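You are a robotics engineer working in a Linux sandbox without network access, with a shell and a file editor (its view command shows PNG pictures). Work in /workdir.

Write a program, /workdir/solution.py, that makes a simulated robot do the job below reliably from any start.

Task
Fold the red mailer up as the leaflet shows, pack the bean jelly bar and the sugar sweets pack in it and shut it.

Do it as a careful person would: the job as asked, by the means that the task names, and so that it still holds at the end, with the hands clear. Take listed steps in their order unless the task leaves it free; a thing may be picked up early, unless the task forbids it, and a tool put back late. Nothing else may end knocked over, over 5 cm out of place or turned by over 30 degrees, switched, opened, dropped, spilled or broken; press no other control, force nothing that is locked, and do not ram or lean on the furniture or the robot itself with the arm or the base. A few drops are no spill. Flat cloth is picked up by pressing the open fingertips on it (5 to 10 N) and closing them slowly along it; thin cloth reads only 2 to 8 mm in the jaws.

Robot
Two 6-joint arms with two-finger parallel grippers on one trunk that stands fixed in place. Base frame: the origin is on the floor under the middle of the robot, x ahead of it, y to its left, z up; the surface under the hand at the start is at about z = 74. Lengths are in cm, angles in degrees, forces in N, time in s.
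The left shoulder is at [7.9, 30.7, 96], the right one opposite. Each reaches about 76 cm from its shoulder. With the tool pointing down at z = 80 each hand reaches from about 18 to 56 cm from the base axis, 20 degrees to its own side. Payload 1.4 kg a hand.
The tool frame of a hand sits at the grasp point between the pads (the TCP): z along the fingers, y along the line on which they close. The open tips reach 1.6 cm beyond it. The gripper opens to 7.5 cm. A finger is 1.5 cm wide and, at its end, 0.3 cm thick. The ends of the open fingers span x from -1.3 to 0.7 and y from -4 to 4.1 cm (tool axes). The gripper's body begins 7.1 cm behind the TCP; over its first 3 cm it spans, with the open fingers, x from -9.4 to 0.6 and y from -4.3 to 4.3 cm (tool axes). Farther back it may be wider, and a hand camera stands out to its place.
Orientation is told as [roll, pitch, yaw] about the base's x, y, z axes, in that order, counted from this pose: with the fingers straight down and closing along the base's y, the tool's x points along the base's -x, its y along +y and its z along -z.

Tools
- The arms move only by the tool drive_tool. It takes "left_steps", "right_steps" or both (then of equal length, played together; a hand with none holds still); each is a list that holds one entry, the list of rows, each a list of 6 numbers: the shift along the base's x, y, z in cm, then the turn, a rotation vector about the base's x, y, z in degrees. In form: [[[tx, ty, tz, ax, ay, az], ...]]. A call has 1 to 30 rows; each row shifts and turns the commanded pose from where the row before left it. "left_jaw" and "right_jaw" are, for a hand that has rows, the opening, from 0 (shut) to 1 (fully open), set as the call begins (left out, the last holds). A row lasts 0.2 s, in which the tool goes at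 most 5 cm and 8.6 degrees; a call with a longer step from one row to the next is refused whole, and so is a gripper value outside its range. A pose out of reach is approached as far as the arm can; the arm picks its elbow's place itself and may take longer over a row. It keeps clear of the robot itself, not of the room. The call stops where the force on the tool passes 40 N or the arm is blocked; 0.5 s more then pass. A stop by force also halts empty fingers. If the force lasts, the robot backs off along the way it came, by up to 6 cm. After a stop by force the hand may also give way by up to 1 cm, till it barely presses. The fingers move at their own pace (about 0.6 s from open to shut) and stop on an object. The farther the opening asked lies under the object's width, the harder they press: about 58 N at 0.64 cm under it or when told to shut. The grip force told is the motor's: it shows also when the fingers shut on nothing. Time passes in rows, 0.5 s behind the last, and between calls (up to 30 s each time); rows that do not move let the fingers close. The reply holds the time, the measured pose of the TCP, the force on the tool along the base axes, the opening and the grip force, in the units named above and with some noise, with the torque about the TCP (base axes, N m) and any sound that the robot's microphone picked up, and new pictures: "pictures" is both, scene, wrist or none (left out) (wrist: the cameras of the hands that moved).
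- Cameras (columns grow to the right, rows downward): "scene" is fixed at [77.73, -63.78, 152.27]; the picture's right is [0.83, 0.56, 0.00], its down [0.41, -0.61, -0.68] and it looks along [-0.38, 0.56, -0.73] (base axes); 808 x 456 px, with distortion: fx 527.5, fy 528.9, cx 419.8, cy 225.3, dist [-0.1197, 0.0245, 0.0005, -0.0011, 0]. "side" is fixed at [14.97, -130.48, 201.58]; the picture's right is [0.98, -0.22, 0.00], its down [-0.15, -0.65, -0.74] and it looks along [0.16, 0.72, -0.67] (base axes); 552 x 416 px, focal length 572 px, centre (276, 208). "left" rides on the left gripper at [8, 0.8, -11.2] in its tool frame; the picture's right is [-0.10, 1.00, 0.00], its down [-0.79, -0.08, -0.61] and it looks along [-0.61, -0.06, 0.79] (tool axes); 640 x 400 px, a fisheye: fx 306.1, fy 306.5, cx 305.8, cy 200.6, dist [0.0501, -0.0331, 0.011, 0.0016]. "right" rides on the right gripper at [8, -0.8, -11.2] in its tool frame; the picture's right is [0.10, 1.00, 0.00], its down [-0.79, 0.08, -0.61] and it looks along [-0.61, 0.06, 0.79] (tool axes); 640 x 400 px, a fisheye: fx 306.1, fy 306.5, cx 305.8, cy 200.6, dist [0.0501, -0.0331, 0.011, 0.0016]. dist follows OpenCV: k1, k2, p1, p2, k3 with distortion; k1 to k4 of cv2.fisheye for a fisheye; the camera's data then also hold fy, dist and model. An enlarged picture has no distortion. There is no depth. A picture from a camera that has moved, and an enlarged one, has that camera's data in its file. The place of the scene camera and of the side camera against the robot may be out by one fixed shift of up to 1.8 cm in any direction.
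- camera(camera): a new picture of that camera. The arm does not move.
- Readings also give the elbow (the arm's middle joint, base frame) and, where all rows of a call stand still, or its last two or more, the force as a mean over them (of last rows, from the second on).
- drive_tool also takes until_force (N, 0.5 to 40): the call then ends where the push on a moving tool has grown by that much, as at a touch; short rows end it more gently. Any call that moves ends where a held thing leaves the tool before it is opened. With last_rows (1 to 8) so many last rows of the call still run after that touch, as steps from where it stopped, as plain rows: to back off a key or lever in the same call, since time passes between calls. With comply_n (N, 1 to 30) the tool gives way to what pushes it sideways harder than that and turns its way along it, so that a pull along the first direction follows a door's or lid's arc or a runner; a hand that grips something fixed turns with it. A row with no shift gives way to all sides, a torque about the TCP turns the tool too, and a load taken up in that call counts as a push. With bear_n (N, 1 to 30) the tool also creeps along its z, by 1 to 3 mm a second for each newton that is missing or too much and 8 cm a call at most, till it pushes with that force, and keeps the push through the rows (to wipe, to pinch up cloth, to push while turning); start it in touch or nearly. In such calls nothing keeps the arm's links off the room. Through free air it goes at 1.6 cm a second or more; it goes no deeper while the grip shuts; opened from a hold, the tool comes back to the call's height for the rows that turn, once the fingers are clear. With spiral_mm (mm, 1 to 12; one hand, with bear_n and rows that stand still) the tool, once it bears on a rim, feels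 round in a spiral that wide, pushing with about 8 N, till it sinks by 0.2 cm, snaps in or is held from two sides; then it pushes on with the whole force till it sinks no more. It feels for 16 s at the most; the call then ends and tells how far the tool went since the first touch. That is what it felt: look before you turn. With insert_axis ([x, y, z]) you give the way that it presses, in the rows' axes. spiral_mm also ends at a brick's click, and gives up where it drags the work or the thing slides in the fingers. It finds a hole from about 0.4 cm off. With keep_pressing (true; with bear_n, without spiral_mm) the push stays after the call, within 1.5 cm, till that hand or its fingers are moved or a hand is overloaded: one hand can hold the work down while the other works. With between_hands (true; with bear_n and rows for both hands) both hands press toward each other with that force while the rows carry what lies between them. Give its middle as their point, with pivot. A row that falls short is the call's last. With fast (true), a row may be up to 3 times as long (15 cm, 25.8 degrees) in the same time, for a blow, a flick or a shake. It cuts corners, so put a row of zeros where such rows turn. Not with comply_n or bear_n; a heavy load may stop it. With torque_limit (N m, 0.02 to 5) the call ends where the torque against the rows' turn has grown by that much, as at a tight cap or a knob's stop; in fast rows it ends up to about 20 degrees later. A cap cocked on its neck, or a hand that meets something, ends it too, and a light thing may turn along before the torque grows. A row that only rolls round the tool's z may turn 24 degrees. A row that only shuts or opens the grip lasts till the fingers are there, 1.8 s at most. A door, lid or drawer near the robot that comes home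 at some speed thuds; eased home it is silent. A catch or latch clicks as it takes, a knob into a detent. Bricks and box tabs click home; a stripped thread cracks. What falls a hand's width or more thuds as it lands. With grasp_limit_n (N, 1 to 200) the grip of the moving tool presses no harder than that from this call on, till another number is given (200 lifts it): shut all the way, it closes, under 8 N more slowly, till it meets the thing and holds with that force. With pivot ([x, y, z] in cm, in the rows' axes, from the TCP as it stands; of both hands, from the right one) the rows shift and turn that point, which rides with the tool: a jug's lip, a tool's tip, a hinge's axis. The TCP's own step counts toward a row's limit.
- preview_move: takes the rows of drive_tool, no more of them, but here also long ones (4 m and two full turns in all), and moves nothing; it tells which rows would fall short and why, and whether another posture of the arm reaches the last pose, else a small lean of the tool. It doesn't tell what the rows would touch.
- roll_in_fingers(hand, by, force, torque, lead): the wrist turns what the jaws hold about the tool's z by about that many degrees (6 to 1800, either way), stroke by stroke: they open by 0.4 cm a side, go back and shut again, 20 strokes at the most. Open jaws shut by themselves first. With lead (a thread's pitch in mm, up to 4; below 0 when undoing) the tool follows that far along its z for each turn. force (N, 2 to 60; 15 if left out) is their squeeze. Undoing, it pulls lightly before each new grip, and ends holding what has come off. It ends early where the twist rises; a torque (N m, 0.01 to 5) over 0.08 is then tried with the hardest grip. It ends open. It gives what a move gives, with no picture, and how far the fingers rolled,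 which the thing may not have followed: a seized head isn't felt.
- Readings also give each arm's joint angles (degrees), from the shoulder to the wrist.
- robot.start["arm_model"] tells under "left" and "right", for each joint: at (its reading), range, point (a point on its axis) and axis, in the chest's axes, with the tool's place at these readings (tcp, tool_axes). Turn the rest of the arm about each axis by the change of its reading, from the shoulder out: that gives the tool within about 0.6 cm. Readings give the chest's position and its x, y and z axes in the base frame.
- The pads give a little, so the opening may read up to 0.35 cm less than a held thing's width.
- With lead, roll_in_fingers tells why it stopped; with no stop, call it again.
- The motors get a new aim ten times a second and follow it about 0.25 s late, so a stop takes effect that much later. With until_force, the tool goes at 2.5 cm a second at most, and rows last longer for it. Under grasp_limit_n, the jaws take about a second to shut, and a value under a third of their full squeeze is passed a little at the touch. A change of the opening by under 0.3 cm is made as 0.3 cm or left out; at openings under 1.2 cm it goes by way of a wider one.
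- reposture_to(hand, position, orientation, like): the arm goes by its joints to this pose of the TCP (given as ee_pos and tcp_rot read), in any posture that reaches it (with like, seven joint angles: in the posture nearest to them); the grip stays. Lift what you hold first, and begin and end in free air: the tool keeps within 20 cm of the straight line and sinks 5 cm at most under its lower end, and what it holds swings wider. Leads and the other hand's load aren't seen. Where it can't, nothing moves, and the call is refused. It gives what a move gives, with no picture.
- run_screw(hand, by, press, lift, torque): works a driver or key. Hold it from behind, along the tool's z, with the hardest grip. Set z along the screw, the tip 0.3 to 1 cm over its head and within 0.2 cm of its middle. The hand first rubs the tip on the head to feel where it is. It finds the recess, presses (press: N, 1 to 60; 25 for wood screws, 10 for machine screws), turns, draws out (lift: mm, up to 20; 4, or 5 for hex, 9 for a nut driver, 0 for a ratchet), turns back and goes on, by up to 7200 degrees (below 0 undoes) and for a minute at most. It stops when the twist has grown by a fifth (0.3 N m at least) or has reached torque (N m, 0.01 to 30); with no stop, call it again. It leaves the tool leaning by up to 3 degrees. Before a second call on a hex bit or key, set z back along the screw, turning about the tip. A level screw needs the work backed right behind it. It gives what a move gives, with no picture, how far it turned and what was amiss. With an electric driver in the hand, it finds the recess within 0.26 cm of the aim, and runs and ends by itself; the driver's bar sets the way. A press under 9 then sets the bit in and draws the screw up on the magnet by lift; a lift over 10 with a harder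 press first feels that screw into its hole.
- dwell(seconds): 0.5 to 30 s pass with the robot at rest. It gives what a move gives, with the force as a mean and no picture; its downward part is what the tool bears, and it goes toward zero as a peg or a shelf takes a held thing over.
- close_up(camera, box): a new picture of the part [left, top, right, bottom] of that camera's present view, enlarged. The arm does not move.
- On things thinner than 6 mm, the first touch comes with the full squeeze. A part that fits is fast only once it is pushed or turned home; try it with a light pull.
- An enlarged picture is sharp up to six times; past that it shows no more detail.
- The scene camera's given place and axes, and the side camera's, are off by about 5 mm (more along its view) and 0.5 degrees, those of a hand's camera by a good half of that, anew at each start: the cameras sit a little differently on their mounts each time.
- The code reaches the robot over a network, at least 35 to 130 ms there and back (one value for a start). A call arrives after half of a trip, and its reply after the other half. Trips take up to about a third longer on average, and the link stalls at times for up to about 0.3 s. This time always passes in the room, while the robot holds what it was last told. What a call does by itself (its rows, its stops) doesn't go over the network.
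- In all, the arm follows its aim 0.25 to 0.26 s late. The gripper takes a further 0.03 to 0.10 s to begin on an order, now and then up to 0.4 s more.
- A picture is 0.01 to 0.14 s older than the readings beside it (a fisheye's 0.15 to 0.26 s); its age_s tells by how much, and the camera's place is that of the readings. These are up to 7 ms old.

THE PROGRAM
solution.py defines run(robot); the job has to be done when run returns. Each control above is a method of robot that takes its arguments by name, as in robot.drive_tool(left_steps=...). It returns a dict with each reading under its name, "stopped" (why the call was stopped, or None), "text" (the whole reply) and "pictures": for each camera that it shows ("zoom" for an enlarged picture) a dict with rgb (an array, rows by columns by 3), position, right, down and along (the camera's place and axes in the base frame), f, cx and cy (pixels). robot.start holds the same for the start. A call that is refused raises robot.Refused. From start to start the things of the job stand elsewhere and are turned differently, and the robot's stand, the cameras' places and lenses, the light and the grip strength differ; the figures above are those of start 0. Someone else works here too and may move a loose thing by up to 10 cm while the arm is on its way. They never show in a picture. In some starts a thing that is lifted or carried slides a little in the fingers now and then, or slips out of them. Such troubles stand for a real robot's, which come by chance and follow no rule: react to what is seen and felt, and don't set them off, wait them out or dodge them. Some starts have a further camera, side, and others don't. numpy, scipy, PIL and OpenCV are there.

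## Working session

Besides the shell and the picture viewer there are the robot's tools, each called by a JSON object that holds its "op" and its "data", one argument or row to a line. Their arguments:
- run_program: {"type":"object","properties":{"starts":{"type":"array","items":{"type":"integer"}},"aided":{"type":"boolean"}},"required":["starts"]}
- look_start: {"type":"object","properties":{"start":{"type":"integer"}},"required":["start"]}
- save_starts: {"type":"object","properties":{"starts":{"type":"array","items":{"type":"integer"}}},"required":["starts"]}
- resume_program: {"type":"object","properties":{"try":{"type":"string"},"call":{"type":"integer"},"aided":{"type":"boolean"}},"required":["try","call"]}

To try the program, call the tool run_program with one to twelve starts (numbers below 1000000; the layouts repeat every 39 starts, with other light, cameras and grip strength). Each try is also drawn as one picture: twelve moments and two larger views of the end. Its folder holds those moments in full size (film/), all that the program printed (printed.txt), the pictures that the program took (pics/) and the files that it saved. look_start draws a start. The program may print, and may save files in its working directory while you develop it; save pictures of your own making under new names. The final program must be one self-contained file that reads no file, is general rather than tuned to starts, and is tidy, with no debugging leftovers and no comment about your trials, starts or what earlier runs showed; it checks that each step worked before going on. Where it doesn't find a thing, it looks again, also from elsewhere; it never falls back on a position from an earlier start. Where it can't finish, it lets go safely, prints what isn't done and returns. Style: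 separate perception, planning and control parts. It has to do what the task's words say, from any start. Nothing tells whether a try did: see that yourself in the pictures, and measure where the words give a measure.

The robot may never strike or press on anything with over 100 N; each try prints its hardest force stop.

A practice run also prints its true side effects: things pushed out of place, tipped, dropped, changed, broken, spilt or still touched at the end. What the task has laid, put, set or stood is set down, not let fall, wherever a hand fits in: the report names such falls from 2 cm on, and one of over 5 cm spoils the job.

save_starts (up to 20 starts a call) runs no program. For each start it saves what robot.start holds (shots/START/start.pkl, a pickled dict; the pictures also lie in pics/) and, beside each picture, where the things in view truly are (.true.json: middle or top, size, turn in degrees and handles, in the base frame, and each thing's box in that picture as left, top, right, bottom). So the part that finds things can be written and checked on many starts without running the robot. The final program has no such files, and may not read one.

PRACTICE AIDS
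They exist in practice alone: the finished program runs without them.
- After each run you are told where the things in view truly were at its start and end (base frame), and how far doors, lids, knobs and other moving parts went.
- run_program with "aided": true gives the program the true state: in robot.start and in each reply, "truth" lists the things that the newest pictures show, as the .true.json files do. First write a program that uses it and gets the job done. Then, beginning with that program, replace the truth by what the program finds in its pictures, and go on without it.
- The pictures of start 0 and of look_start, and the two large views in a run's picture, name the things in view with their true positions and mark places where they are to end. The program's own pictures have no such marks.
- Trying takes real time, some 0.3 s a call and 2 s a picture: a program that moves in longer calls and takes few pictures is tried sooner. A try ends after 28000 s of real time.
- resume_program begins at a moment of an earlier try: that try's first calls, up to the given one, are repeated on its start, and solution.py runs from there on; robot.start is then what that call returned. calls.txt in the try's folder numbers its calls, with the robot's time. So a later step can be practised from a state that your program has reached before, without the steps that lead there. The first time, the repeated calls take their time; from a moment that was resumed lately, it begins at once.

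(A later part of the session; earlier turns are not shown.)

```bash
cd /workdir/dev; sed -n 325,425p i_job.py
```

```text
        hands.dwell(90)
        hands.move({side: [front_grip(BENDING_POSE, side, 0.0, a, strain(a, 88.0)) for a in (130.0, 110.0, 95.0)]}, 1.5)
        self.expect(side, 6.0, back=56.0)
        self.expect(side, 4.0, front_earL=-12.0, front_earR=-12.0)
        self.slide_home(side, BENDING_POSE, 88.0)

    def slide_home(self, side, start, front):
        route = sliding_route(start, TRAY_POSE, side, front, 0.15) + [front_grip(TRAY_POSE, side, 0.0, front)]
        self.hands.move({side: route}, 1.5, hold=2)
        self.estimate.expect_at(TRAY_POSE, 1.0, 3.0)
        self.leave(side, 3.0)
        self.eyes.look(*SIDES)

    def recentre(self):
        """Take the mailer back to its place by its front wall, if it has wandered."""
        shift, turn = pose_error(self.pose, TRAY_POSE)
        if shift > 3.5 or turn > 8.0:
            self.free_hands()
            side = "left" if self.pose[1, 3] > 4.0 else "right"
            self.grip_card(side, lambda: front_grip(self.pose, side, 0.0, self.angle("front")))
            self.slide_home(side, self.pose, self.angle("front"))

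    def fold_walls(self):
        self.persist("bend the back crease", self.raise_floor, lambda: self.angle("floor") > 62.0, 5)
        self.persist("bend the front crease", self.raise_front,
                     lambda: self.angle("floor") < 5.0 and self.angle("front") > 65.0 and self.angle("back") > 35.0)

    # -- ears
    def hold_floor(self, side):
        self.recentre()
        self.press(side, hold_on_floor)

    def straighten(self, side, wall):
        """Push a wall upright; it then springs back only as far as its crease's set lets it."""
        short, rest = {"front": (12.0, 88.0), "back": (5.0, 78.0)}[wall]

        def goal(angle, load=0.0):
            return WALL_PUSH[wall].goal(self.pose, side, self.estimate.angles, angle, load)

        self.come_to(side, 0.0, lambda: goal(self.angle(wall) - short).from_behind(5.0))
        route = map(goal, np.linspace(self.angle(wall), 94.0, 4), (0.2, 0.6, 1.0, 1.3))
        self.hands.move({side: list(route)}, 1.0, hold=4)
        self.hands.move({side: [goal(rest - 2.0), *goal(rest - 12.0).from_behind(5.0)[::-1]]}, 1.5)
        self.expect(side, 3.0, **{wall: rest})

    def fold_ear(self, side, wall):
        self.hold_floor(OTHER[side])
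        if wall == "back" and self.angle("back") < 73.0:
            self.straighten(side, "back")
        self.expect(side, 7.0, **{wall: self.angle(wall) - 5.0})
        self.fold(side, EAR_PUSH[wall], 22.0, 148.0, 6.0, 18.0, 15)

    def fold_ears(self):
        for side in SIDES:
            for wall in ("front", "back"):
                self.persist(f"fold the {side} {wall} ear in", lambda _: self.fold_ear(side, wall),
                             lambda: self.angle(wall + "_earR", side) > 60.0)

    # -- side walls
    def edge_height(self, side):
        return apply(own_frames(side, self.estimate.angles)["innerR"], (INNER_END, 0.0, 0.0))[2]

    def lift_side(self, side, count):
        """Curl the side flap's edge up, get a finger under it and bend its outer wall up."""
        hands = self.hands
        self.hold_floor(OTHER[side])
        if self.edge_height(side) < 0.95:
            squeeze = 7.0 + 0.7 * count
            self.come_to(side, side_flap(self.pose, side).gap,
                         lambda: [side_flap(self.pose, side).catch(squeeze, 13.0)[0].raised(z) for z in (9.0, 0.7)])
            flap = side_flap(self.pose, side)
            catch, curl = flap.catch(squeeze, 13.0), curling_route(self.pose, side)
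            for route, step in ((catch[:1], 0.5), (catch[1:], 0.5), (flap.lift(squeeze, 13.0, 22.0), 0.6),
                                (curl[:2], 0.6), (curl[2:], 1.0)):
                hands.move({side: route}, step, hold=1)
            self.expect(side, 7.0, rimR=13.0)
            hands.move({side: under_side(self.pose, side, 26.0, 2.0)}, 1.5, {side: OPENING})
        self.come_to(side, OPENING, lambda: [under_side(self.pose, side, x, z) for x, z in ((26.0, 2.0), (25.3, 0.7))])
        if self.edge_height(side) < 0.95:
            return
        pose = self.pose
        hands.move({side: [under_side(pose, side, 23.5, 0.7), under_side(pose, side, 19.2, 0.7, (-2.0, 0.0, 0.0))]},
                   0.8, hold=1)
        rim = self.angle("rimR", side)
        up = [raise_side(pose, side, a, rim, 1.0) for a in (10.0, 25.0, 40.0, 55.0, 70.0, 82.0, 92.0, 92.0)]
        hands.move({side: up[:4]}, 0.8)
        hands.push(side, up[4:], 3.0)
        hands.dwell(20)
        down = [raise_side(pose, side, a, rim, load) for a, load in ((75.0, 0.6), (55.0, 0.2), (35.0, 0.0))]
        hands.move({side: down + [down[-1].drawn_back(9.0)]}, 1.5, hold=1)
        self.expect(side, 7.0, outerR=46.0, rimR=rim + 2.0)
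        self.eyes.look(side, **{named(side, "outerR"): 0.0})

    def hold_walls_upright(self, side):
        """Stand the front wall up; then keep the back wall up by its lid, and bear down through both."""
        if self.holding != (side, hold_on_lid):
            self.hold_floor(side)
            self.straighten(OTHER[side], "front")
            if self.angle("back") < 73.0:
                self.straighten(OTHER[side], "back")
        if self.begin_hold(side, hold_on_lid, gap=3.5):
```

```bash
cd /workdir/dev; cat f_plan.py
```

```text
# ----------------------------------------------------------------------------
# Planning: goals and routes. They are written for the right hand in the
# mailer's frame and mirrored for the left one. Moments are in N cm.
# ----------------------------------------------------------------------------
WANTED_ROOM = 2.5
OPENING = 7.5
DRAG_FORCE = 8.0
GRASP = vec(0.0, 0.0, 0.0)
BALL, BALL_RADIUS = vec(0.0, 0.0, 1.15), 0.45
NOTHING = (0.0, 0.0, 0.0)
FRONTWARD = (0.0, -1.0, 0.0)
CREASE_SET = (0.0, 20.0, 34.0, 100.0, 170.0), (0.0, 5.0, 14.0, 54.0, 90.0)
YIELD = {"front": 44.0, "back": 44.0, "lid": 40.0, "tuck": 38.0, "side": 22.0, "wing": 13.0, "ear": 12.0}
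OTHER = {"left": "right", "right": "left"}
TAG = {"left": "L", "right": "R"}

TURNING_SPOT, PIVOT, TURNING_ROOM = vec(36.5, 0.0, TABLE + CARD), vec(0.0, 5.7, CARD), 63.5
BLANK_POSE = on_table(39.0, -7.0, 54.0)
LOWERING_POSE = on_table(34.0, -9.0, 35.0)
BENDING_POSE = on_table(36.0, 0.0, -55.0)
TRAY_POSE = on_table(40.0, 0.0, 0.0)
SHUTTING_POSE = on_table(39.0, -2.0, 30.0)


class Goal:
    """A true pose of the tool, and the force and moment that a point of the tool is to give there."""

    def __init__(self, pose, force=NOTHING, point=TIP, moment=NOTHING):
        self.pose, self.point = pose, point
        self.force, self.moment = np.asarray(force, float), np.asarray(moment, float)

    def shifted(self, shift):
        return Goal(frame(None, shift) @ self.pose, point=self.point)

    def raised(self, height):
        return self.shifted(height * EZ)

    def drawn_back(self, distance):
        return self.shifted(-distance * self.pose[:3, 2])

    def giving(self, force=NOTHING, moment=NOTHING, point=None):
        return Goal(self.pose, force, self.point if point is None else point, moment)

    def from_behind(self, distance):
        return [self.drawn_back(distance), self]


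class Stage:
    """The frame of the mailer or of one of its panels, with x towards one hand's own side."""

    def __init__(self, pose, side):
        self.sign = -MIRROR[side]
        self.axes, self.origin = pose[:3, :3] * [self.sign, 1.0, 1.0], pose[:3, 3]

    def goal(self, place, along, camera, point=TIP, force=NOTHING):
        """The goal that brings a point of the tool to a place, with its fingers and its camera in given directions."""
        R = tool_axes(self.axes @ along, self.axes @ camera)
        point = point * [1.0, self.sign, 1.0]
        return Goal(frame(R, self.origin + self.axes @ place - R @ point), self.axes @ force, point)


def hovering(side, place, yaw, lean=0.0, towards=0.0):
    """The left hand at a place, turned, and with its fingers leaning towards a heading; mirrored for the right."""
    m = MIRROR[side]
    R = rotvec(lean * vec(sind(m * towards), -cosd(m * towards), 0.0)) @ rotvec(m * yaw * EZ) @ TOOL_DOWN
    return Goal(frame(R, vec(*place) * (1.0, m, 1.0)))


def parked(side):
    return hovering(side, (30.0, 32.0, 97.0), -50.0, 22.0, -60.0)


def tuning_views(side):
    return [hovering(side, *view) for view in (
        ((28, 14, 90), -30), ((35, 8, 87), -100, 20, -90), ((42, 10, 88), -75, 35, -10),
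        ((38, 2, 86), 20, 30, -60), ((30, 5, 85), 30, 10, 60), ((30, 20, 86), -40, 25, -120))]


def lookouts(side):
    return [hovering(side, *view) for view in (
        ((46, 36, 100), 10, 25, 10), ((48, 22, 102), -10, 30, 0), ((33, 44, 98), 20), ((38, 16, 104), -20))]


class Room:
    """What one arm has to keep clear of: the table, the mailer, other things, the trunk and the other arm."""

    def __init__(self, estimate, side, gap, other, obstacles):
        self.side, self.gap, self.other, self.obstacles = side, gap, other, obstacles
        self.estimate, self.frames = estimate, estimate.frames()

    def at(self, tool):
        balls = robot_balls(self.side, tool, self.gap)
        return min(card_gap(balls, self.frames, PANELS), trunk_gap(balls), ball_gap(balls, self.other) / 2,
                   np.min(balls[:, 2] - balls[:, 3]) - TABLE, self.estimate.joints_for(self.side, tool)[1] / 2 + 1.0,
                   *(box_gap(balls, low, high) for low, high in self.obstacles))

    def shortfall(self, poses, worst):
        """By how much a way along joint paths comes nearer to things than is wanted, or than its ends are."""
        q = [backward(self.side, pose)[0] for pose in poses]
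        path = [forward(self.side, a + (b - a) * s)[0] for a, b in zip(q, q[1:])
                for s in np.linspace(0, 1, 3 + int(np.abs(b - a).max() / 5))]
        ends = [(self.at(pose), pose[:3, 3]) for pose in (poses[0], poses[-1])]
        short = 0.0
        for tool in path:
            wanted = min(WANTED_ROOM, *(room + 0.25 * np.linalg.norm(tool[:3, 3] - p) for room, p in ends))
            short = max(short, wanted - self.at(tool))
            if short >= worst:
                break
        return short

    def way(self, start, goal):
        random = np.random.default_rng(0)
        best, least = [], self.shortfall([start, goal.pose], np.inf)
        for attempt in range(150):
            if least < 0.2 + 0.005 * attempt:
                break
            shares = [random.uniform(0.2, 0.8)] if attempt % 3 == 0 else random.uniform((0, 0.6), (0.4, 1))
            vias = []
            for share in shares:
                via = blend(blend(start, goal.pose, share), parked(self.side).pose, random.uniform(0, 1) ** 2)
                shift = random.normal((0.0, MIRROR[self.side], 1.5), 1.0) * (1.5 + attempt / 40)
                vias.append(frame(None, shift) @ via)
            short = self.shortfall([start, *vias, goal.pose], least)
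            if short < least:
                best, least = vias, short
        return [Goal(via) for via in best] + [goal]


def slack_of(estimate, side, goals):
    """The degrees that the joints have to spare at some goals; less where the hand comes near the trunk."""
    return min(min(estimate.joints_for(side, goal.pose)[1], 4.0 * trunk_gap(robot_balls(side, goal.pose, OPENING)))
               for goal in goals)


def pose_error(pose, target):
    """How far, and by how many degrees, a pose on the table is off a target."""
    return np.linalg.norm(pose[:2, 3] - target[:2, 3]), abs(wrap(heading(pose[:3, 0]) - heading(target[:3, 0])))


# -- the things to pack
def nearer_hand(pose):
    return "left" if pose[1, 3] > 0.0 else "right"


def in_the_way(item, pose, blank):
    """Whether an item lies where the blank is going to be drawn, turned and folded."""
    points = item.outline(pose)
    if np.min(np.hypot(points[:, 0] - 38.5, points[:, 1])) < 32.0:
        return True
    centres = drag_centres(blank)
    return any(np.min(beyond_panel(name, apply(inverse(blank), points - centre + centres[0]))) < 2.0
               for centre in centres for name in NAMES)


def spot_aside(item, side, blank):
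    """A place for an item, lengthwise before a shoulder and clear of the blank."""
    spots = [flat_pose(x, y * MIRROR[side], TABLE, 180.0 * (side == "right"))
             for y in (39.0, 43.0, 47.0) for x in (44.0, 49.0, 39.0)]
    return next((spot for spot in spots if not in_the_way(item, spot, blank)), spots[-2])


def item_grip(pose, side, lean):
    return Stage(pose, side).goal((0.0, 0.0, 0.45), (-lean, 0.0, -1.0), EX)


def best_grip(estimate, side, pose, most):
    """The item's pose, or its pose turned end for end, and the lean at which it is reached best; None if too far."""
    grips = [(turned, lean) for turned in (pose, nudged(pose, 0.0, 0.0, 180.0)) for lean in np.arange(0.0, most, 0.15)]
    slacks = [slack_of(estimate, side, item_grip(turned, side, lean).from_behind(5.0)) for turned, lean in grips]
    best = max(range(len(grips)), key=lambda k: min(slacks[k], 12.0) - grips[k][1])
    return grips[best] if slacks[best] > 5.0 else None


def rake_route(estimate, side, item, pose):
    """The open fingertips set down behind an item that is too far to grip, and draw it nearer."""
    centre, across = pose[:3, 3], pose[:3, 1]
    inward = across * np.sign(across @ (ARM_ROOT[side] - centre))
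    routes = []
    for lean in (0.3, 0.5, 0.7, 0.9, 1.1):
        R = tool_axes(-lean * inward - EZ, inward)
        behind = centre - inward * (item.size[1] / 2 + 1.3 + 1.6 * lean) + 0.7 * EZ
        goal = Goal(frame(R, behind - R @ TIP))
        routes.append([goal.shifted(4.0 * EZ + 2.0 * inward), goal.raised(2.0), goal,
                       goal.shifted(10.0 * inward).giving(1.5 * inward), goal.shifted(9.0 * inward),
                       goal.shifted(9.0 * inward + 5.0 * EZ)])
    return max(routes, key=lambda route: min(slack_of(estimate, side, route), 8.0))


def bed_in_tray(pose, item):
    """Where an item is laid. The bar goes under the upright lid, so its hand leans forward."""
    y, tilt = (3.8, 24.0) if item is BAR else (-2.4, -1.0)
    return pose @ frame(None, (0.0, y, CARD)) @ turn_about(vec(0.0, -item.size[1] / 2, 0.0), EX * tilt)


def packing_route(pose, side, item, lean):
    """Low beside the tray, up, over its side wall, and down to just above the item's bed."""
    goal, stage = item_grip(bed_in_tray(pose, item), side, lean), Stage(pose, side)
    shifts = (22.0, -4.0, 1.5), (21.0, -4.0, 7.8), (0.0, -4.0, 7.8), (0.0, -2.8 * (item is BAR), 7.2), (0.0, 0.0, 0.6)
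    return [goal.shifted(stage.axes @ shift) for shift in shifts]


# -- the flat blank
def drag_centres(pose):
    """The way of the blank's pivot to the turning spot; it first comes nearer, away from what stands behind it."""
    start = apply(pose, PIVOT)
    nearer = start - EX * np.clip(apply(pose, OUTLINE)[:, 0].max() - TURNING_ROOM, 0.0, 20.0)
    return [*np.linspace(start, nearer, 3, endpoint=False), *np.linspace(nearer, TURNING_SPOT, 6)]


def drag_stroke(pose):
    """Places of the blank's pivot and turns about it for the next stroke towards its working pose."""
    start, end = apply(pose, PIVOT), apply(BLANK_POSE, PIVOT)
    turn = wrap(heading(BLANK_POSE[:3, 0]) - heading(pose[:3, 0]))
    turn += np.clip(turn, -5.0, 5.0)
    shares = np.linspace(0.0, 1.0, 9)
    if abs(turn) > 25.0 and np.linalg.norm(start - TURNING_SPOT) > 3.0:
        return drag_centres(pose), 0.0 * shares
    if abs(turn) > 62.0:
        return list(np.linspace(start, TURNING_SPOT, 9)), np.sign(turn) * 60.0 * (shares - 0.5)
    return [start + (end - start) * max(2.0 * s - 1.0, 0.0) for s in shares], turn * (shares - 0.5)


def lined_up(pose):
    """Whether the blank lies at its working pose, where its side flap will rise clear of the robot's beam."""
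    shift, turn = pose_error(pose, BLANK_POSE)
    corner = apply(panel_frames(pose, {"floor": 28.0})["innerL"], (-INNER_END, -6.05, 0.0))
    return shift < 2.5 and turn < 6.0 and corner[0] > BEAM[1][0] + 0.8


def drag_route(estimate, side, centres, turns):
    """Shut fingertips press on the blank, as far from its pivot as there is card, and take it along."""
    arms = [MIRROR[side] * (rotvec(EZ * turn) @ EY) for turn in turns]
    radii = np.arange(19.0, 5.0, -1.0)
    flat = apply(inverse(estimate.pose), centres[0] + np.outer(radii, arms[0]))
    radius = radii[np.argmax(np.min([beyond_panel(name, flat) for name in NAMES], axis=0) < -1.3)]
    spots = [centre + radius * arm for centre, arm in zip(centres, arms)]
    pulls = [0.6 * DRAG_FORCE * unit(b - a) for a, b in zip(spots, spots[1:])]
    routes = []
    for lean in (0.3, 0.5, 0.7):
        goals = [Stage(flat_pose(*spot, -90.0), side).goal(NOTHING, (-lean, lean - 0.2, -1.0), (0.8, -0.6, 0.0))
                 for spot in spots]
        routes.append([goals[0], goals[0].giving(-DRAG_FORCE * EZ)]
                      + [goal.giving(pull - DRAG_FORCE * EZ) for goal, pull in zip(goals, pulls[:1] + pulls)])
    return max(routes, key=lambda route: min(slack_of(estimate, side, route), 10.0))


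# -- creases
def set_after(angle):
    """The angle that a crease springs back to from a bend."""
    return float(np.interp(angle, *CREASE_SET))


def strain(angle, rest):
    """The share of its yield moment that a crease gives at an angle."""
    bend = max(float(np.interp(rest, *CREASE_SET[::-1])), rest + 20.0)
    return float(np.clip((angle - rest) / (bend - rest), 0.0, 1.0))


def named(side, name):
    """The true name of a panel that the right hand's plans name so."""
    return name[:-1] + {"L": "R", "R": "L"}[name[-1]] if side == "left" and name[-1] in "LR" else name


def own_frames(side, angles, **changes):
    """The panels in the mailer's frame as the right hand's plans see them."""
    return panel_frames(np.eye(4), {**{named(side, name): angle for name, angle in angles.items()}, **changes})


class Flap:
    """A flap that is taken up by its free edge with the outer pad of the open hand."""

    def __init__(self, stage, hinge, outward, length, strength, camera, gap):
        self.stage, self.hinge, self.outward, self.camera = stage, vec(*hinge), outward, camera
        self.length, self.load, self.gap = length, strength / length, gap

    def goal(self, angle, lean, depth=0.0, inward=0.0, upward=0.0, short=0.0):
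        """The tip on the edge, or on the face at a depth from the edge."""
        along = -sind(lean) * self.outward - cosd(lean) * EZ
        place = self.hinge + (self.length - depth) * (cosd(angle) * self.outward + sind(angle) * EZ)
        pad = TIP + EY * self.gap / 2 * np.sign(np.cross(along, self.camera) @ self.outward)
        return self.stage.goal(place + short * self.outward, along, self.camera, pad,
                               upward * EZ - inward * self.outward)

    def pushed(self, angle, lean, depth, across, along):
        """A goal with forces across the flap and along it towards its crease."""
        return self.goal(angle, lean, depth, along * cosd(angle) + across * sind(angle),
                         across * cosd(angle) - along * sind(angle))

    def catch(self, squeeze, lean):
        """Press on the table and slide against the flat edge."""
        return [self.goal(0, lean, 0, 0, -6, 1.2), self.goal(0, lean, 0, 2, -6), self.goal(0, lean, 0, squeeze + 1, -5)]

    def lift(self, squeeze, lean, top):
        """Take the edge up by friction, pushing along the card all the way."""
        return [self.pushed(a, lean, 0, 0.3 + self.load * strain(a, 0.0), squeeze * np.interp(a, (30, 60), (1.0, 0.5)))
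                for a in np.linspace(0.0, top, 8)]

    def wedge(self):
        """The hand leans far out and brings its tip in under the raised edge, just above the table."""
        return [self.goal(0.0, 45.0, depth).raised(z) for depth, z in ((-2.0, 4.0), (-2.0, 0.65), (3.0, 0.65))]

    def leaned_on(self, angle, load=1.0):
        """The tip on the flap's face; past upright it pushes so that the card does not slide on the table."""
        along = 2.5 * min(1.0, np.tan(np.radians(165.0 - max(angle, 120.0)))) * np.interp(angle, (90.0, 120.0), (0.0, 1.0))
        depth = np.interp(angle, (90.0, 140.0), (3.0, 2.2))
        return self.pushed(angle, np.interp(angle, (90.0, 120.0), (45.0, 42.0)), depth, 2.6 * load, along * load)


class Push:
    """The shut fingertips take a flap round its crease, pressing on a spot of its outer face."""

    def __init__(self, hinge, spot, strength, keys, touched=None):
        """Keys are rows of (angle, lean in x, lean in y, bearing of the hand's camera)."""
        self.hinge, self.spot, self.keys, self.touched = hinge, vec(*spot, 0.0), np.array(keys), touched or hinge
        panel = PANELS[hinge]
        self.force = strength / np.linalg.norm(np.cross(self.spot - panel.point, panel.axis))

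    def goal(self, pose, side, angles, angle, load=0.0):
        flap = own_frames(side, angles, **{self.hinge: angle})[self.touched]
        x, y, bearing = (np.interp(angle, self.keys[:, 0], self.keys[:, k]) for k in (1, 2, 3))
        along = vec(x, y, -1.0)
        overhang = np.tan(np.arcsin(np.clip(-unit(along) @ flap[:3, 2], 0.0, 0.7)))
        place = apply(flap, self.spot - (BALL_RADIUS + 2.3 * overhang) * EZ)
        return Stage(pose, side).goal(place, along, (sind(bearing), -cosd(bearing), 0.0), BALL,
                                      load * self.force * flap[:3, 2])


# -- holds that keep the mailer in place
def hold_on_back_wall(pose, side):
    return Stage(pose, side).goal((4.0, 12.0, CARD), (-0.8, -0.68, -1.0), (1.0, -0.14, 0.0))


def hold_on_floor(pose, side):
    return Stage(pose, side).goal((4.15, -0.8, CARD), (-0.15, 0.42, -1.0), (-0.36, -0.93, 0.0))


def hold_on_lid(pose, side, angles, **changes):
    """The grip on the tuck flap from the side, with the jaws upright however far the lid leans back."""
    place = apply(own_frames(side, angles, **changes)["tuck"], (5.0, TUCK_END - 2.2, CARD / 2))
    return Stage(pose, side).goal(place, (-1.7, -0.03, -1.0), EX, GRASP)


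def hold_behind(pose, side):
    """The fingertips on the table as a stop behind the back wall."""
    return Stage(pose, side).goal((3.0, HALF_DEPTH + 0.8, 0.0), (-0.8, -0.35, -1.0), EX)


# -- front wall, back wall and ears
EAR_PUSH = {
    "front": Push("front_earR", (14.9, -9.8), YIELD["ear"],
                  [(-15, -0.1, 0.35, -62), (70, -0.7, 0.31, -48), (156, -1.04, -0.05, -55)]),
    "back": Push("back_earR", (14.9, 9.8), YIELD["ear"],
                 [(-15, -0.9, -0.07, -33), (70, -1.0, 0.1, -62), (156, -1.0, 0.65, -80)])}
WALL_PUSH = {
    "front": Push("front", (9.0, -11.6), 16.0, [(40, -0.5, 0.35, 90), (100, -0.5, 0.2, 90)]),
    "back": Push("back", (12.7, 16.6), 14.0, [(48, -1.5, 0.25, -75), (75, -0.9, 0.05, -45)], "wingR")}


def floor_flap(pose, side, front=0.0):
    """The floor and the front wall as one flap."""
    length = np.hypot(2 * HALF_DEPTH + WALL * cosd(front), WALL * sind(front))
    return Flap(Stage(pose, side), (2.6, HALF_DEPTH, 0.0), -EY, length, YIELD["back"], -EX, OPENING)


def front_grip(pose, side, floor, front, load=0.0):
    """The grip on the front wall. Under load it bears the back crease on the table while the front one bends."""
    wall = panel_frames(pose, {"floor": floor, "front": front})["front"]
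    goal = Stage(wall, side).goal((3.2, -10.9, CARD / 2), EY, EX, GRASP)
    foot = apply(inverse(goal.pose) @ pose, PANELS["back"].point)
    return goal.giving(-load * YIELD["front"] / (2 * HALF_DEPTH * cosd(min(floor, 60.0))) * EZ, point=foot)


def within_reach(floor, front):
    """Angles that put the grip on the front wall at the same place, with the hand no steeper than the arm allows."""
    excess = max(floor + front - 80.0, 0.0) * (floor > 20.0)
    return floor + 0.32 * excess, front - 1.32 * excess


def lowering_route(pose, side, floor, front):
    """The raised floor is brought down by its front wall, which stays upright, so that the lid comes up."""
    lifted, lowered = frame(None, 0.4 * EZ) @ pose, frame(None, 0.4 * EZ) @ LOWERING_POSE
    route = [front_grip(blend(lifted, lowered, s), side, *within_reach(floor + (52.0 - floor) * s, front))
             for s in (0.0, 0.25, 0.5, 0.75, 1.0)]
    return route + [front_grip(LOWERING_POSE, side, 52.0 * (1.0 - s), max(10.0 + 80.0 * s, front), 1.0)
                    for s in (0.1, 0.25, 0.5, 0.75, 1.0)]


def sliding_route(start, end, side, front, load):
    return [front_grip(blend(start, end, s), side, 0.0, front, load) for s in (0.25, 0.5, 0.75, 1.0)]


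# -- side walls
def side_flap(pose, side):
    return Flap(Stage(pose, side), (HALF_WIDTH, -1.0, 0.0), EX, INNER_END - HALF_WIDTH, YIELD["side"], FRONTWARD, 3.6)


def curling_route(pose, side):
    """From the lifted edge the pad bends the inner wall up a little more, then lets it down."""
    pad = TIP - EY * side_flap(pose, side).gap / 2
    return [Stage(pose, side).goal((x, -1.0, z), (-sind(lean), 0.0, -cosd(lean)), FRONTWARD, pad, force)
            for x, z, lean, force in ((22.0, 5.2, 18.0, (-5.5, 0.0, -2.5)), (20.8, 5.8, 24.0, (-4.5, 0.0, -3.0)),
                                      (23.0, 4.5, 30.0, NOTHING), (25.3, 2.5, 35.0, NOTHING))]


def under_side(pose, side, x, z, force=NOTHING):
    """The outer fingertip at a place under the side flap, the hand leaning far out."""
    return Stage(pose, side).goal((x, -1.0, z), (-1.15, 0.15, -1.0), FRONTWARD, TIP - EY * OPENING / 2, force)


def raise_side(pose, side, outer, rim, load):
    flap = panel_frames(np.eye(4), {"outerR": outer, "rimR": rim + 8.0 * load})
    x, _, z = apply(flap["innerR"], (INNER_X + 1.4, 0.0, 0.0))
    return under_side(pose, side, x, z, 2.8 * load * flap["outerR"][:3, 2])


def roll_over(pose, side, outer, rim, inner, reach, lean, force=NOTHING, gap=OPENING):
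    """The inner fingertip turns the inner wall over while the other finger comes to back the outer wall."""
    frames = panel_frames(np.eye(4), {"outerR": outer, "rimR": rim, "innerR": inner})
    spot = apply(frames["innerR"], (INNER_X + reach, -1.0, 0.0))
    thickness = np.interp(outer + rim + inner, (150.0, 200.0), (0.3, 0.0))
    corner = 0.5 * np.interp(outer + rim + inner, (100.0, 150.0, 210.0, 260.0), (0.0, 1.0, 1.0, 0.0))
    point = TIP + vec(corner, gap / 2 + thickness, 0.0)
    return Stage(pose, side).goal(spot, (-sind(lean), 0.55, -cosd(lean)), FRONTWARD, point, force)


def rolling_routes(pose, side, outer, rim, inner):
    """The goals that push a raised side upright, and the goals, with their gaps, that bend it over the ears."""
    if rim + inner > 85.0:
        return ([behind_side(pose, side, a, 55.0, OPENING, push)
                 for a, push in ((outer - 12.0, 0.0), (max(outer, 70.0), 2.5), (89.0, 4.5))],
                [(behind_side(pose, side, 90.0, lean, gap, 4.5), gap) for lean, gap in ((35.0, 5.2), (12.0, 3.6))])
    up = [roll_over(pose, side, a, rim + b, inner + b / 3, 4.3, lean, (-push, 0.0, 0.0)) for a, b, lean, push in (
        (outer - 7.0, 0, 45, 0.0), (max(outer, 60.0), 4, 45, 1.0), (75, 6, 45, 1.2), (85, 8, 40, 1.2))]
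    return up, [(roll_over(pose, side, a, max(b, rim + 8.0), max(c, inner + 3.0), reach, lean, (-x, 0.0, -z), gap), gap)
                for a, b, c, reach, lean, x, z, gap in (
                    (87, 0, 0, 3.5, 30, 2.0, 0.8, OPENING), (90, 45, 11, 3.4, 15, 2.8, 3.2, OPENING),
                    (90, 68, 13, 3.2, 5, 2.0, 4.3, OPENING), (90, 85, 15, 3.0, 0, 1.2, 5.0, 5.7),
                    (90, 90, 28, 2.8, 0, 0.7, 5.5, 3.8))]


def behind_side(pose, side, outer, lean, gap, push):
    """The outer fingertip on the outer wall of a side that is doubled already, with the inner one above it."""
    wall = panel_frames(np.eye(4), {"outerR": outer})["outerR"]
    return Stage(pose, side).goal(apply(wall, (HALF_WIDTH + 4.3, -0.6, 0.0)), (-sind(lean), 0.55, -cosd(lean)),
                                  FRONTWARD, TIP - EY * gap / 2, push * wall[:3, 2])


def straddle(pose, side, z, gap=0.9, down=0.0):
    """The fingers on both sides of a side wall, the outer one along its face, with their tips at a height."""
    place = (HALF_WIDTH + CARD / 2 - gap / 2, -0.8, z)
    return Stage(pose, side).goal(place, (0.0, 0.45, -1.0), FRONTWARD, TIP + 0.5 * EX, -down * EZ)


# -- the lid
WING_PUSH = Push("wingR", (13.7, 19.6), YIELD["wing"],
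                 [(-15, -2.0, -0.05, -47), (80, -1.5, 0.3, -27), (168, -0.3, 1.67, -41)])
TUCK_PUSH = Push("tuck", (1.0, TUCK_Y + 3.5), YIELD["tuck"], [(30, -0.25, 0.4, 35), (108, -0.37, 1.2, 70)])
PINCH = 4.7


def tuck_grip(pose, side, angles, load=0.0, **changes):
    """The grip on the tuck flap. Under load it bends the flap's crease and bears down through the lid."""
    tuck = panel_frames(pose, {**angles, **changes})["tuck"]
    goal = Stage(tuck, side).goal((3.0, TUCK_END - 2.0, CARD / 2), (-0.95, -1.0, 0.0), EX, GRASP)
    crease = apply(inverse(goal.pose) @ tuck, (0.0, TUCK_Y, CARD / 2))
    return goal.giving(pose[:3, :3] @ vec(0.0, 1.2, -4.0) * load, 30.0 * load * pose[:3, 0], crease)


def tuck_force(flap, tuck, reach, tuck_moment, lid_moment):
    """The force on a spot of the tuck flap that loads its crease and the lid's as told."""
    across, lid = tuck_moment / reach, TUCK_Y - LID_Y
    along = (lid_moment - across * (reach + lid * cosd(tuck))) / (lid * sind(tuck))
    return across * flap[:3, 2] + along * flap[:3, 1]


def on_tuck_face(pose, side, angles, lid, tuck, lid_load):
    """The shut fingertips on the tuck flap draw the lid down."""
    flap = panel_frames(pose, {**angles, "lid": lid, "tuck": tuck})["tuck"]
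    force = tuck_force(flap, tuck, 3.5, YIELD["tuck"] * strain(tuck, angles["tuck"]), lid_load * YIELD["lid"])
    return TUCK_PUSH.goal(pose, side, {**angles, "lid": lid}, tuck).giving(force)


def on_tuck_edge(pose, side, angles, lid, tuck, load):
    """The flank of the shut fingers on the tuck flap's edge bends it and leaves the lid as it is."""
    flap = own_frames(side, angles, lid=lid, tuck=tuck)["tuck"]
    return Stage(pose, side).goal(apply(flap, (-2.0, TUCK_END, 0.0)), (-0.25, -0.05, -1.0), EX, vec(0.0, -0.55, 0.1),
                                  tuck_force(flap, tuck, TUCK_END - TUCK_Y, 26.0 * load, 0.0))


def pinch_tuck(pose, side, angles, lid, tuck, load):
    """The lower fingertip holds the tuck flap in, with the upper one over the lid."""
    flap, lean = own_frames(side, angles, lid=lid, tuck=tuck)["tuck"], max(lid, 56.0) - 31.0
    force = tuck_force(flap, tuck, 4.0, 26.0 * load, max(lid - angles["lid"], 0.0))
    return Stage(pose, side).goal(apply(flap, (-2.0, TUCK_Y + 4.0, 0.0)), (-0.08, sind(lean), -cosd(lean)), EX,
                                  TIP + EY * PINCH / 2, force)


def on_lid(pose, side, angles, lid, y, down):
    """The upper fingertip presses the lid home while the lower one swings out over the front wall."""
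    lean = np.interp(lid, (70.0, 80.0, 90.0), (39.0, 16.0, 4.0))
    return Stage(pose, side).goal(apply(own_frames(side, angles, lid=lid)["lid"], (-2.0, y, 0.0)),
                                  (-0.08, sind(lean), -cosd(lean)), EX, TIP - EY * PINCH / 2,
                                  (0.0, 1.5 * (lid < 80), -down))
```

```bash
cd /workdir/dev; cat g_hands.py h_eyes.py
```

```text
# ----------------------------------------------------------------------------
# Control: moves to true poses, with a lead for the force to push with and for the joints' friction
# ----------------------------------------------------------------------------
JOINT_FRICTION = vec(0.2, 0.65, 0.3, 0.35, 0.35, 0.3)
JOINT_LIMITS = JOINT_RANGE[:, 0] + (2, 2, FOREARM_BEND + 8, 3, 3, 2), JOINT_RANGE[:, 1] - (2, 2, 2, 3, 3, 2)
SAG = 0.7


class Mishap(Exception):
    """A move went wrong; its step may be tried again."""


class GiveUp(Exception):
    """A step cannot be done."""


def row_between(a, b):
    return np.r_[b[:3, 3] - a[:3, 3], turn_of(b[:3, :3] @ a[:3, :3].T)]


class Hands:
    def __init__(self, robot, estimate):
        self.robot, self.estimate, self.reply = robot, estimate, robot.start
        self.sent, self.rest, self.lead, self.slip = {}, {}, {}, {}
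        self.clicks, self.gripping, self.adrift = 0, set(), set()
        for side in SIDES:
            self.anchor(side)

    def anchor(self, side, sag=0.0):
        self.sent[side] = frame(None, -sag * EZ) @ read_pose(self.reply, side)
        self.rest[side] = backward(side, self.sent[side])[0]
        self.lead[side], self.slip[side] = np.zeros(6), np.zeros(6)

    def trim(self, side):
        """In free air: book a hand's standing error, so that the following moves make up for it."""
        error = row_between(forward(side, np.clip(self.rest[side], *JOINT_LIMITS))[0], read_pose(self.reply, side))
        if side in self.adrift or np.linalg.norm(error[:3]) > 0.55 or np.linalg.norm(error[3:]) > 1.5:
            self.adrift.discard(side)
            sent = self.sent[side]
            self.sent[side] = frame(rotvec(error[3:]) @ sent[:3, :3], sent[:3, 3] + error[:3])
            self.wait([side])

    def joints(self, side):
        return backward(side, read_pose(self.reply, side))[0]

    def pose(self, side):
        return self.estimate.tool(side, self.joints(side))

    def aim(self, side):
        return self.estimate.tool(side, self.rest[side])

    def gap(self, side):
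        return self.reply[side + "_finger_gap"]

    def balls(self, side):
        return robot_balls(side, self.pose(side), self.gap(side))

    def move(self, routes, step=1.0, jaws=None, by_joints=False, hold=0, **options):
        """Move each hand through its goals, all in step, by so many cm a row."""
        routes = {side: route if isinstance(route, list) else [route] for side, route in routes.items()}
        states = {side: [(self.rest[side], self.lead[side], self.slip[side])] for side in routes}
        for leg in zip(*routes.values()):
            ways = {side: self.way(side, states[side][-1], goal, by_joints) for side, goal in zip(routes, leg)}
            count = max(self.rows_needed(side, way, step) for side, way in ways.items())
            for side, way in ways.items():
                for k in range(count):
                    q, lead = way((k + 1) / count)
                    before, _, slip = states[side][-1]
                    states[side].append((q, lead, np.clip(slip + 2.0 * (q - before), -JOINT_FRICTION, JOINT_FRICTION)))
        self.send({side: rows[1:] + rows[-1:] * hold for side, rows in states.items()}, jaws or {}, options)

    def way(self, side, state, goal, by_joints):
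        q0, lead0, _ = state
        q1 = self.estimate.joints_for(side, goal.pose)[0]
        lead1 = joint_lead(side, q1, goal.force, goal.point, goal.moment)
        start = self.estimate.tool(side, q0)

        def at(s):
            q = q0 + (q1 - q0) * s if by_joints else self.estimate.joints_for(side, blend(start, goal.pose, s))[0]
            return q, lead0 + (lead1 - lead0) * s
        return at

    @staticmethod
    def rows_needed(side, way, step):
        poses = [forward(side, sum(way(s)))[0] for s in np.linspace(0, 1, 7)]
        rows = np.array([row_between(a, b) for a, b in zip(poses, poses[1:])])
        turn = min(6.5, 4.0 * step)
        need = max(np.linalg.norm(rows[:, :3], axis=1).max() / step, np.linalg.norm(rows[:, 3:], axis=1).max() / turn)
        return max(1, int(np.ceil(6 * need - 0.01)))

    def send(self, states, jaws, options):
        poses = {side: [forward(side, np.clip(sum(state), *JOINT_LIMITS))[0] for state in rows]
                 for side, rows in states.items()}
        total = len(next(iter(states.values())))
        for begin in range(0, total, 30):
            end = min(begin + 30, total)
            call = dict(options)
            for side in states:
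                chain = [self.sent[side]] + poses[side][begin:end]
                call[side + "_steps"] = [[row_between(a, b).tolist() for a, b in zip(chain, chain[1:])]]
                if side in jaws:
                    call[side + "_jaw"] = float(np.clip(jaws[side] / OPENING, 0.0, 1.0))
                self.sent[side] = chain[-1]
                self.rest[side], self.lead[side], self.slip[side] = states[side][end - 1]
            self.reply = self.robot.drive_tool(**call)
            self.clicks += "click" in self.reply["text"]
            self.heed(set(states))

    def heed(self, moved):
        """Answer a stop or a shortfall of the last call. A card that slips off fingers that only guide it is no harm."""
        stopped = self.reply["stopped"]
        shortfalls = re.findall(r"short by ([\d.]+) cm and ([\d.]+) degrees", self.reply["text"])
        if stopped:
            harmless = "left the tool" in stopped and not moved & self.gripping
            for side in sorted(SIDES, key=moved.__contains__):
                self.take_up(side, harmless if side in moved else np.any(self.lead[side]))
            if not harmless:
                raise Mishap(stopped)
        elif any(float(shift) > 1.0 or float(turn) > 5.0 for shift, turn in shortfalls):
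            self.adrift |= moved
            for side in moved:
                self.anchor(side, SAG)
            raise Mishap("out of reach")

    def take_up(self, side, going_on):
        """A stop takes aim and lead off both hands; give them back to a hand that is to go on."""
        rest, lead, slip = self.rest[side], self.lead[side], self.slip[side]
        self.anchor(side, SAG)
        self.adrift.add(side)
        if going_on:
            start = self.rest[side]
            shares = np.linspace(0.0, 1.0, 6 + int(np.abs(rest + lead - start).sum() / 4.0))[1:]
            self.send({side: [(start + (rest - start) * s, lead * s, slip * s) for s in shares]}, {}, {})

    def give(self, side, point):
        """How far a point of the tool moves for a newton of lead along each axis."""
        q = self.joints(side)
        here = apply(forward(side, q)[0], point)
        return np.column_stack([apply(forward(side, q + joint_lead(side, q, axis, point))[0], point) - here
                                for axis in np.eye(3)])

    def miss(self, side, goal):
        return apply(goal.pose, goal.point) - apply(self.pose(side), goal.point)

    def behind(self, side, goal):
        """The newtons that a push lacks, told by how far its point trails the goal."""
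        way = unit(goal.force)
        return float(way @ self.miss(side, goal) / (way @ self.give(side, goal.point) @ way))

    def push(self, side, route, spare):
        """Push through goals one at a time, mending the planned force by up to some newtons as the card answers."""
        extra = 0.0
        for goal in route:
            extra = float(np.clip(extra, -np.linalg.norm(goal.force), spare))
            self.move({side: goal.giving(goal.force + extra * unit(goal.force))})
            extra += 0.6 * self.behind(side, goal)

    def steer(self, side, route, spare):
        """Go through goals one at a time, mending the planned force in any direction to keep the point on them."""
        extra = np.zeros(3)
        for goal in route:
            extra = unit(extra) * min(np.linalg.norm(extra), spare)
            self.move({side: goal.giving(goal.force + extra)}, 0.8, hold=1)
            extra = extra + 0.6 * np.linalg.solve(self.give(side, goal.point), self.miss(side, goal))

    def travel(self, side, goal, gap=None, obstacles=()):
        """Go through free air to a goal, round whatever is in the way."""
        gap = self.gap(side) if gap is None else gap
        room = Room(self.estimate, side, max(gap, self.gap(side)), self.balls(OTHER[side]), obstacles)
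        self.move({side: room.way(self.aim(side), goal)}, 4.0, {side: gap}, by_joints=True, hold=2)
        self.trim(side)

    def carry(self, side, goal):
        """Go in a straight line, turning the way that the joints allow."""
        start, end = self.rest[side], self.estimate.joints_for(side, goal.pose)[0]
        route = [Goal(frame(self.estimate.tool(side, start + (end - start) * s)[:3, :3],
                            blend(self.aim(side), goal.pose, s)[:3, 3])) for s in (0.25, 0.5, 0.75)]
        self.move({side: route + [goal]}, 2.5, hold=1)

    def wait(self, sides, rows=2, jaws=None, **options):
        states = {side: [(self.rest[side], self.lead[side], self.slip[side])] * rows for side in sides}
        self.send(states, jaws or {}, options)

    def dwell(self, seconds):
        for begun in range(0, seconds, 30):
            self.reply = self.robot.dwell(seconds=min(30, seconds - begun))

    def grip(self, side, force, rows=3):
        self.wait([side], rows, {side: 0.0}, grasp_limit_n=force)
        self.gripping.add(side)

    def open(self, side, gap):
        self.gripping.discard(side)
        self.wait([side], 3, {side: gap}, grasp_limit_n=200)

    def ease(self, side):
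        """Take the lead off a hand and return where it stands."""
        here = Goal(self.pose(side))
        self.move({side: here})
        return here

    def settle(self, *sides, tries=2):
        """Take out what friction or a load has left of the way."""
        for _ in range(tries):
            off = [side for side in sides
                   if np.linalg.norm(apply(self.pose(side), TIP) - apply(self.aim(side), TIP)) > 0.15]
            if not off:
                return
            for side in off:
                self.slip[side] = self.slip[side] + np.clip(self.rest[side] - self.joints(side), -1.0, 1.0)
            self.wait(off)


# ----------------------------------------------------------------------------
# Looking: takes the pictures and keeps the estimate and the items' places up to date
# ----------------------------------------------------------------------------
class Eyes:
    def __init__(self, robot, hands, estimate):
        self.robot, self.hands, self.estimate = robot, hands, estimate
        self.fixed = {name: Picture(data) for name, data in robot.start["pictures"].items() if name not in SIDES}
        self.places, self.locked = {}, {"floor"}

    def view(self, camera):
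        return View(camera, self.robot.camera(camera=camera)["pictures"][camera], self.hands.reply)

    def enlarged(self, camera):
        """The part of a fixed camera's view that the mailer is in."""
        picture = self.fixed[camera]
        points = placed(self.estimate.frames(), RING_PANEL, RING_POINT)[0]
        pixels = picture.project(np.vstack([points + 6.0 * way for way in (EX, EY, EZ, -EX, -EY)]))
        size = vec(picture.width, picture.height)
        span = size * min(1.0, np.max(np.ptp(pixels, axis=0) / size))
        low = np.clip((pixels.min(0) + pixels.max(0) - span) / 2, 0.0, size - span)
        reply = self.robot.close_up(camera=camera, box=[int(value) for value in (*low, *(low + span))])
        return View(camera, reply["pictures"]["zoom"], self.hands.reply)

    def update(self, views, silhouettes, starts):
        """Fit the estimate from the best of some steps, or leave it as it is if the result does not match."""
        estimate = self.estimate
        before = estimate.pose, estimate.angles, estimate.tune, estimate.cov
        (step, _), start = max(((silhouettes.climb(start, estimate.doubts()), start) for start in starts),
                               key=lambda climb: climb[0][1])
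        estimate.pose, estimate.angles = estimate.moved(start)
        if estimate.fit(views, step - start) > 0.35 and Silhouettes(estimate, views).misfit() < 0.25:
            return True
        estimate.pose, estimate.angles, estimate.tune, estimate.cov = before
        return False

    def look(self, *sides, **rival):
        """See how the mailer stands. Rival angles are tried as well as the expected ones."""
        views = [self.enlarged(camera) for camera in self.fixed] + [self.view(side) for side in sides]
        loose = [name not in self.locked for name in NAMES] & (self.estimate.doubts()[3:] < 2.0)
        self.estimate.loosen(np.r_[0.6, 0.6, 2.0, 1.5 * loose])
        change = np.r_[0.0, 0.0, 0.0, [rival.get(name, angle) - angle for name, angle in self.estimate.angles.items()]]
        starts = [0.0 * change] + [change] * bool(rival)
        if not self.update(views, Silhouettes(self.estimate, views), starts):
            self.search(((12.0, 12.0), 45.0), ((20.0, 32.0), 180.0))

    def search(self, *ranges):
        """Seek the mailer with all cameras, within ever wider ranges of shift and turn."""
        views = [self.view(camera) for camera in (*self.fixed, *SIDES)]
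        self.estimate.expect_at(self.estimate.pose, 2.0, 8.0)
        silhouettes = Silhouettes(self.estimate, views)
        if not any(self.update(views, silhouettes, [silhouettes.search(*span)]) for span in ranges):
            raise Mishap("the mailer is not seen")

    def tune(self, side):
        """Learn an arm's errors from its camera's view of the resting blank."""
        self.estimate.fit([self.view(side)], 0.0 * GRAIN, 9)

    def find(self, item, cameras, centre=(48.0, 0.0), reach=54.0, like_enough=0.66):
        """Whether one of some cameras sees the item; the first that does gives its place."""
        for camera in cameras:
            likeness, pose = find_item(item, self.estimate, self.view(camera), centre, reach)
            if likeness > like_enough:
                self.places[item] = pose
                return True
        return False
```

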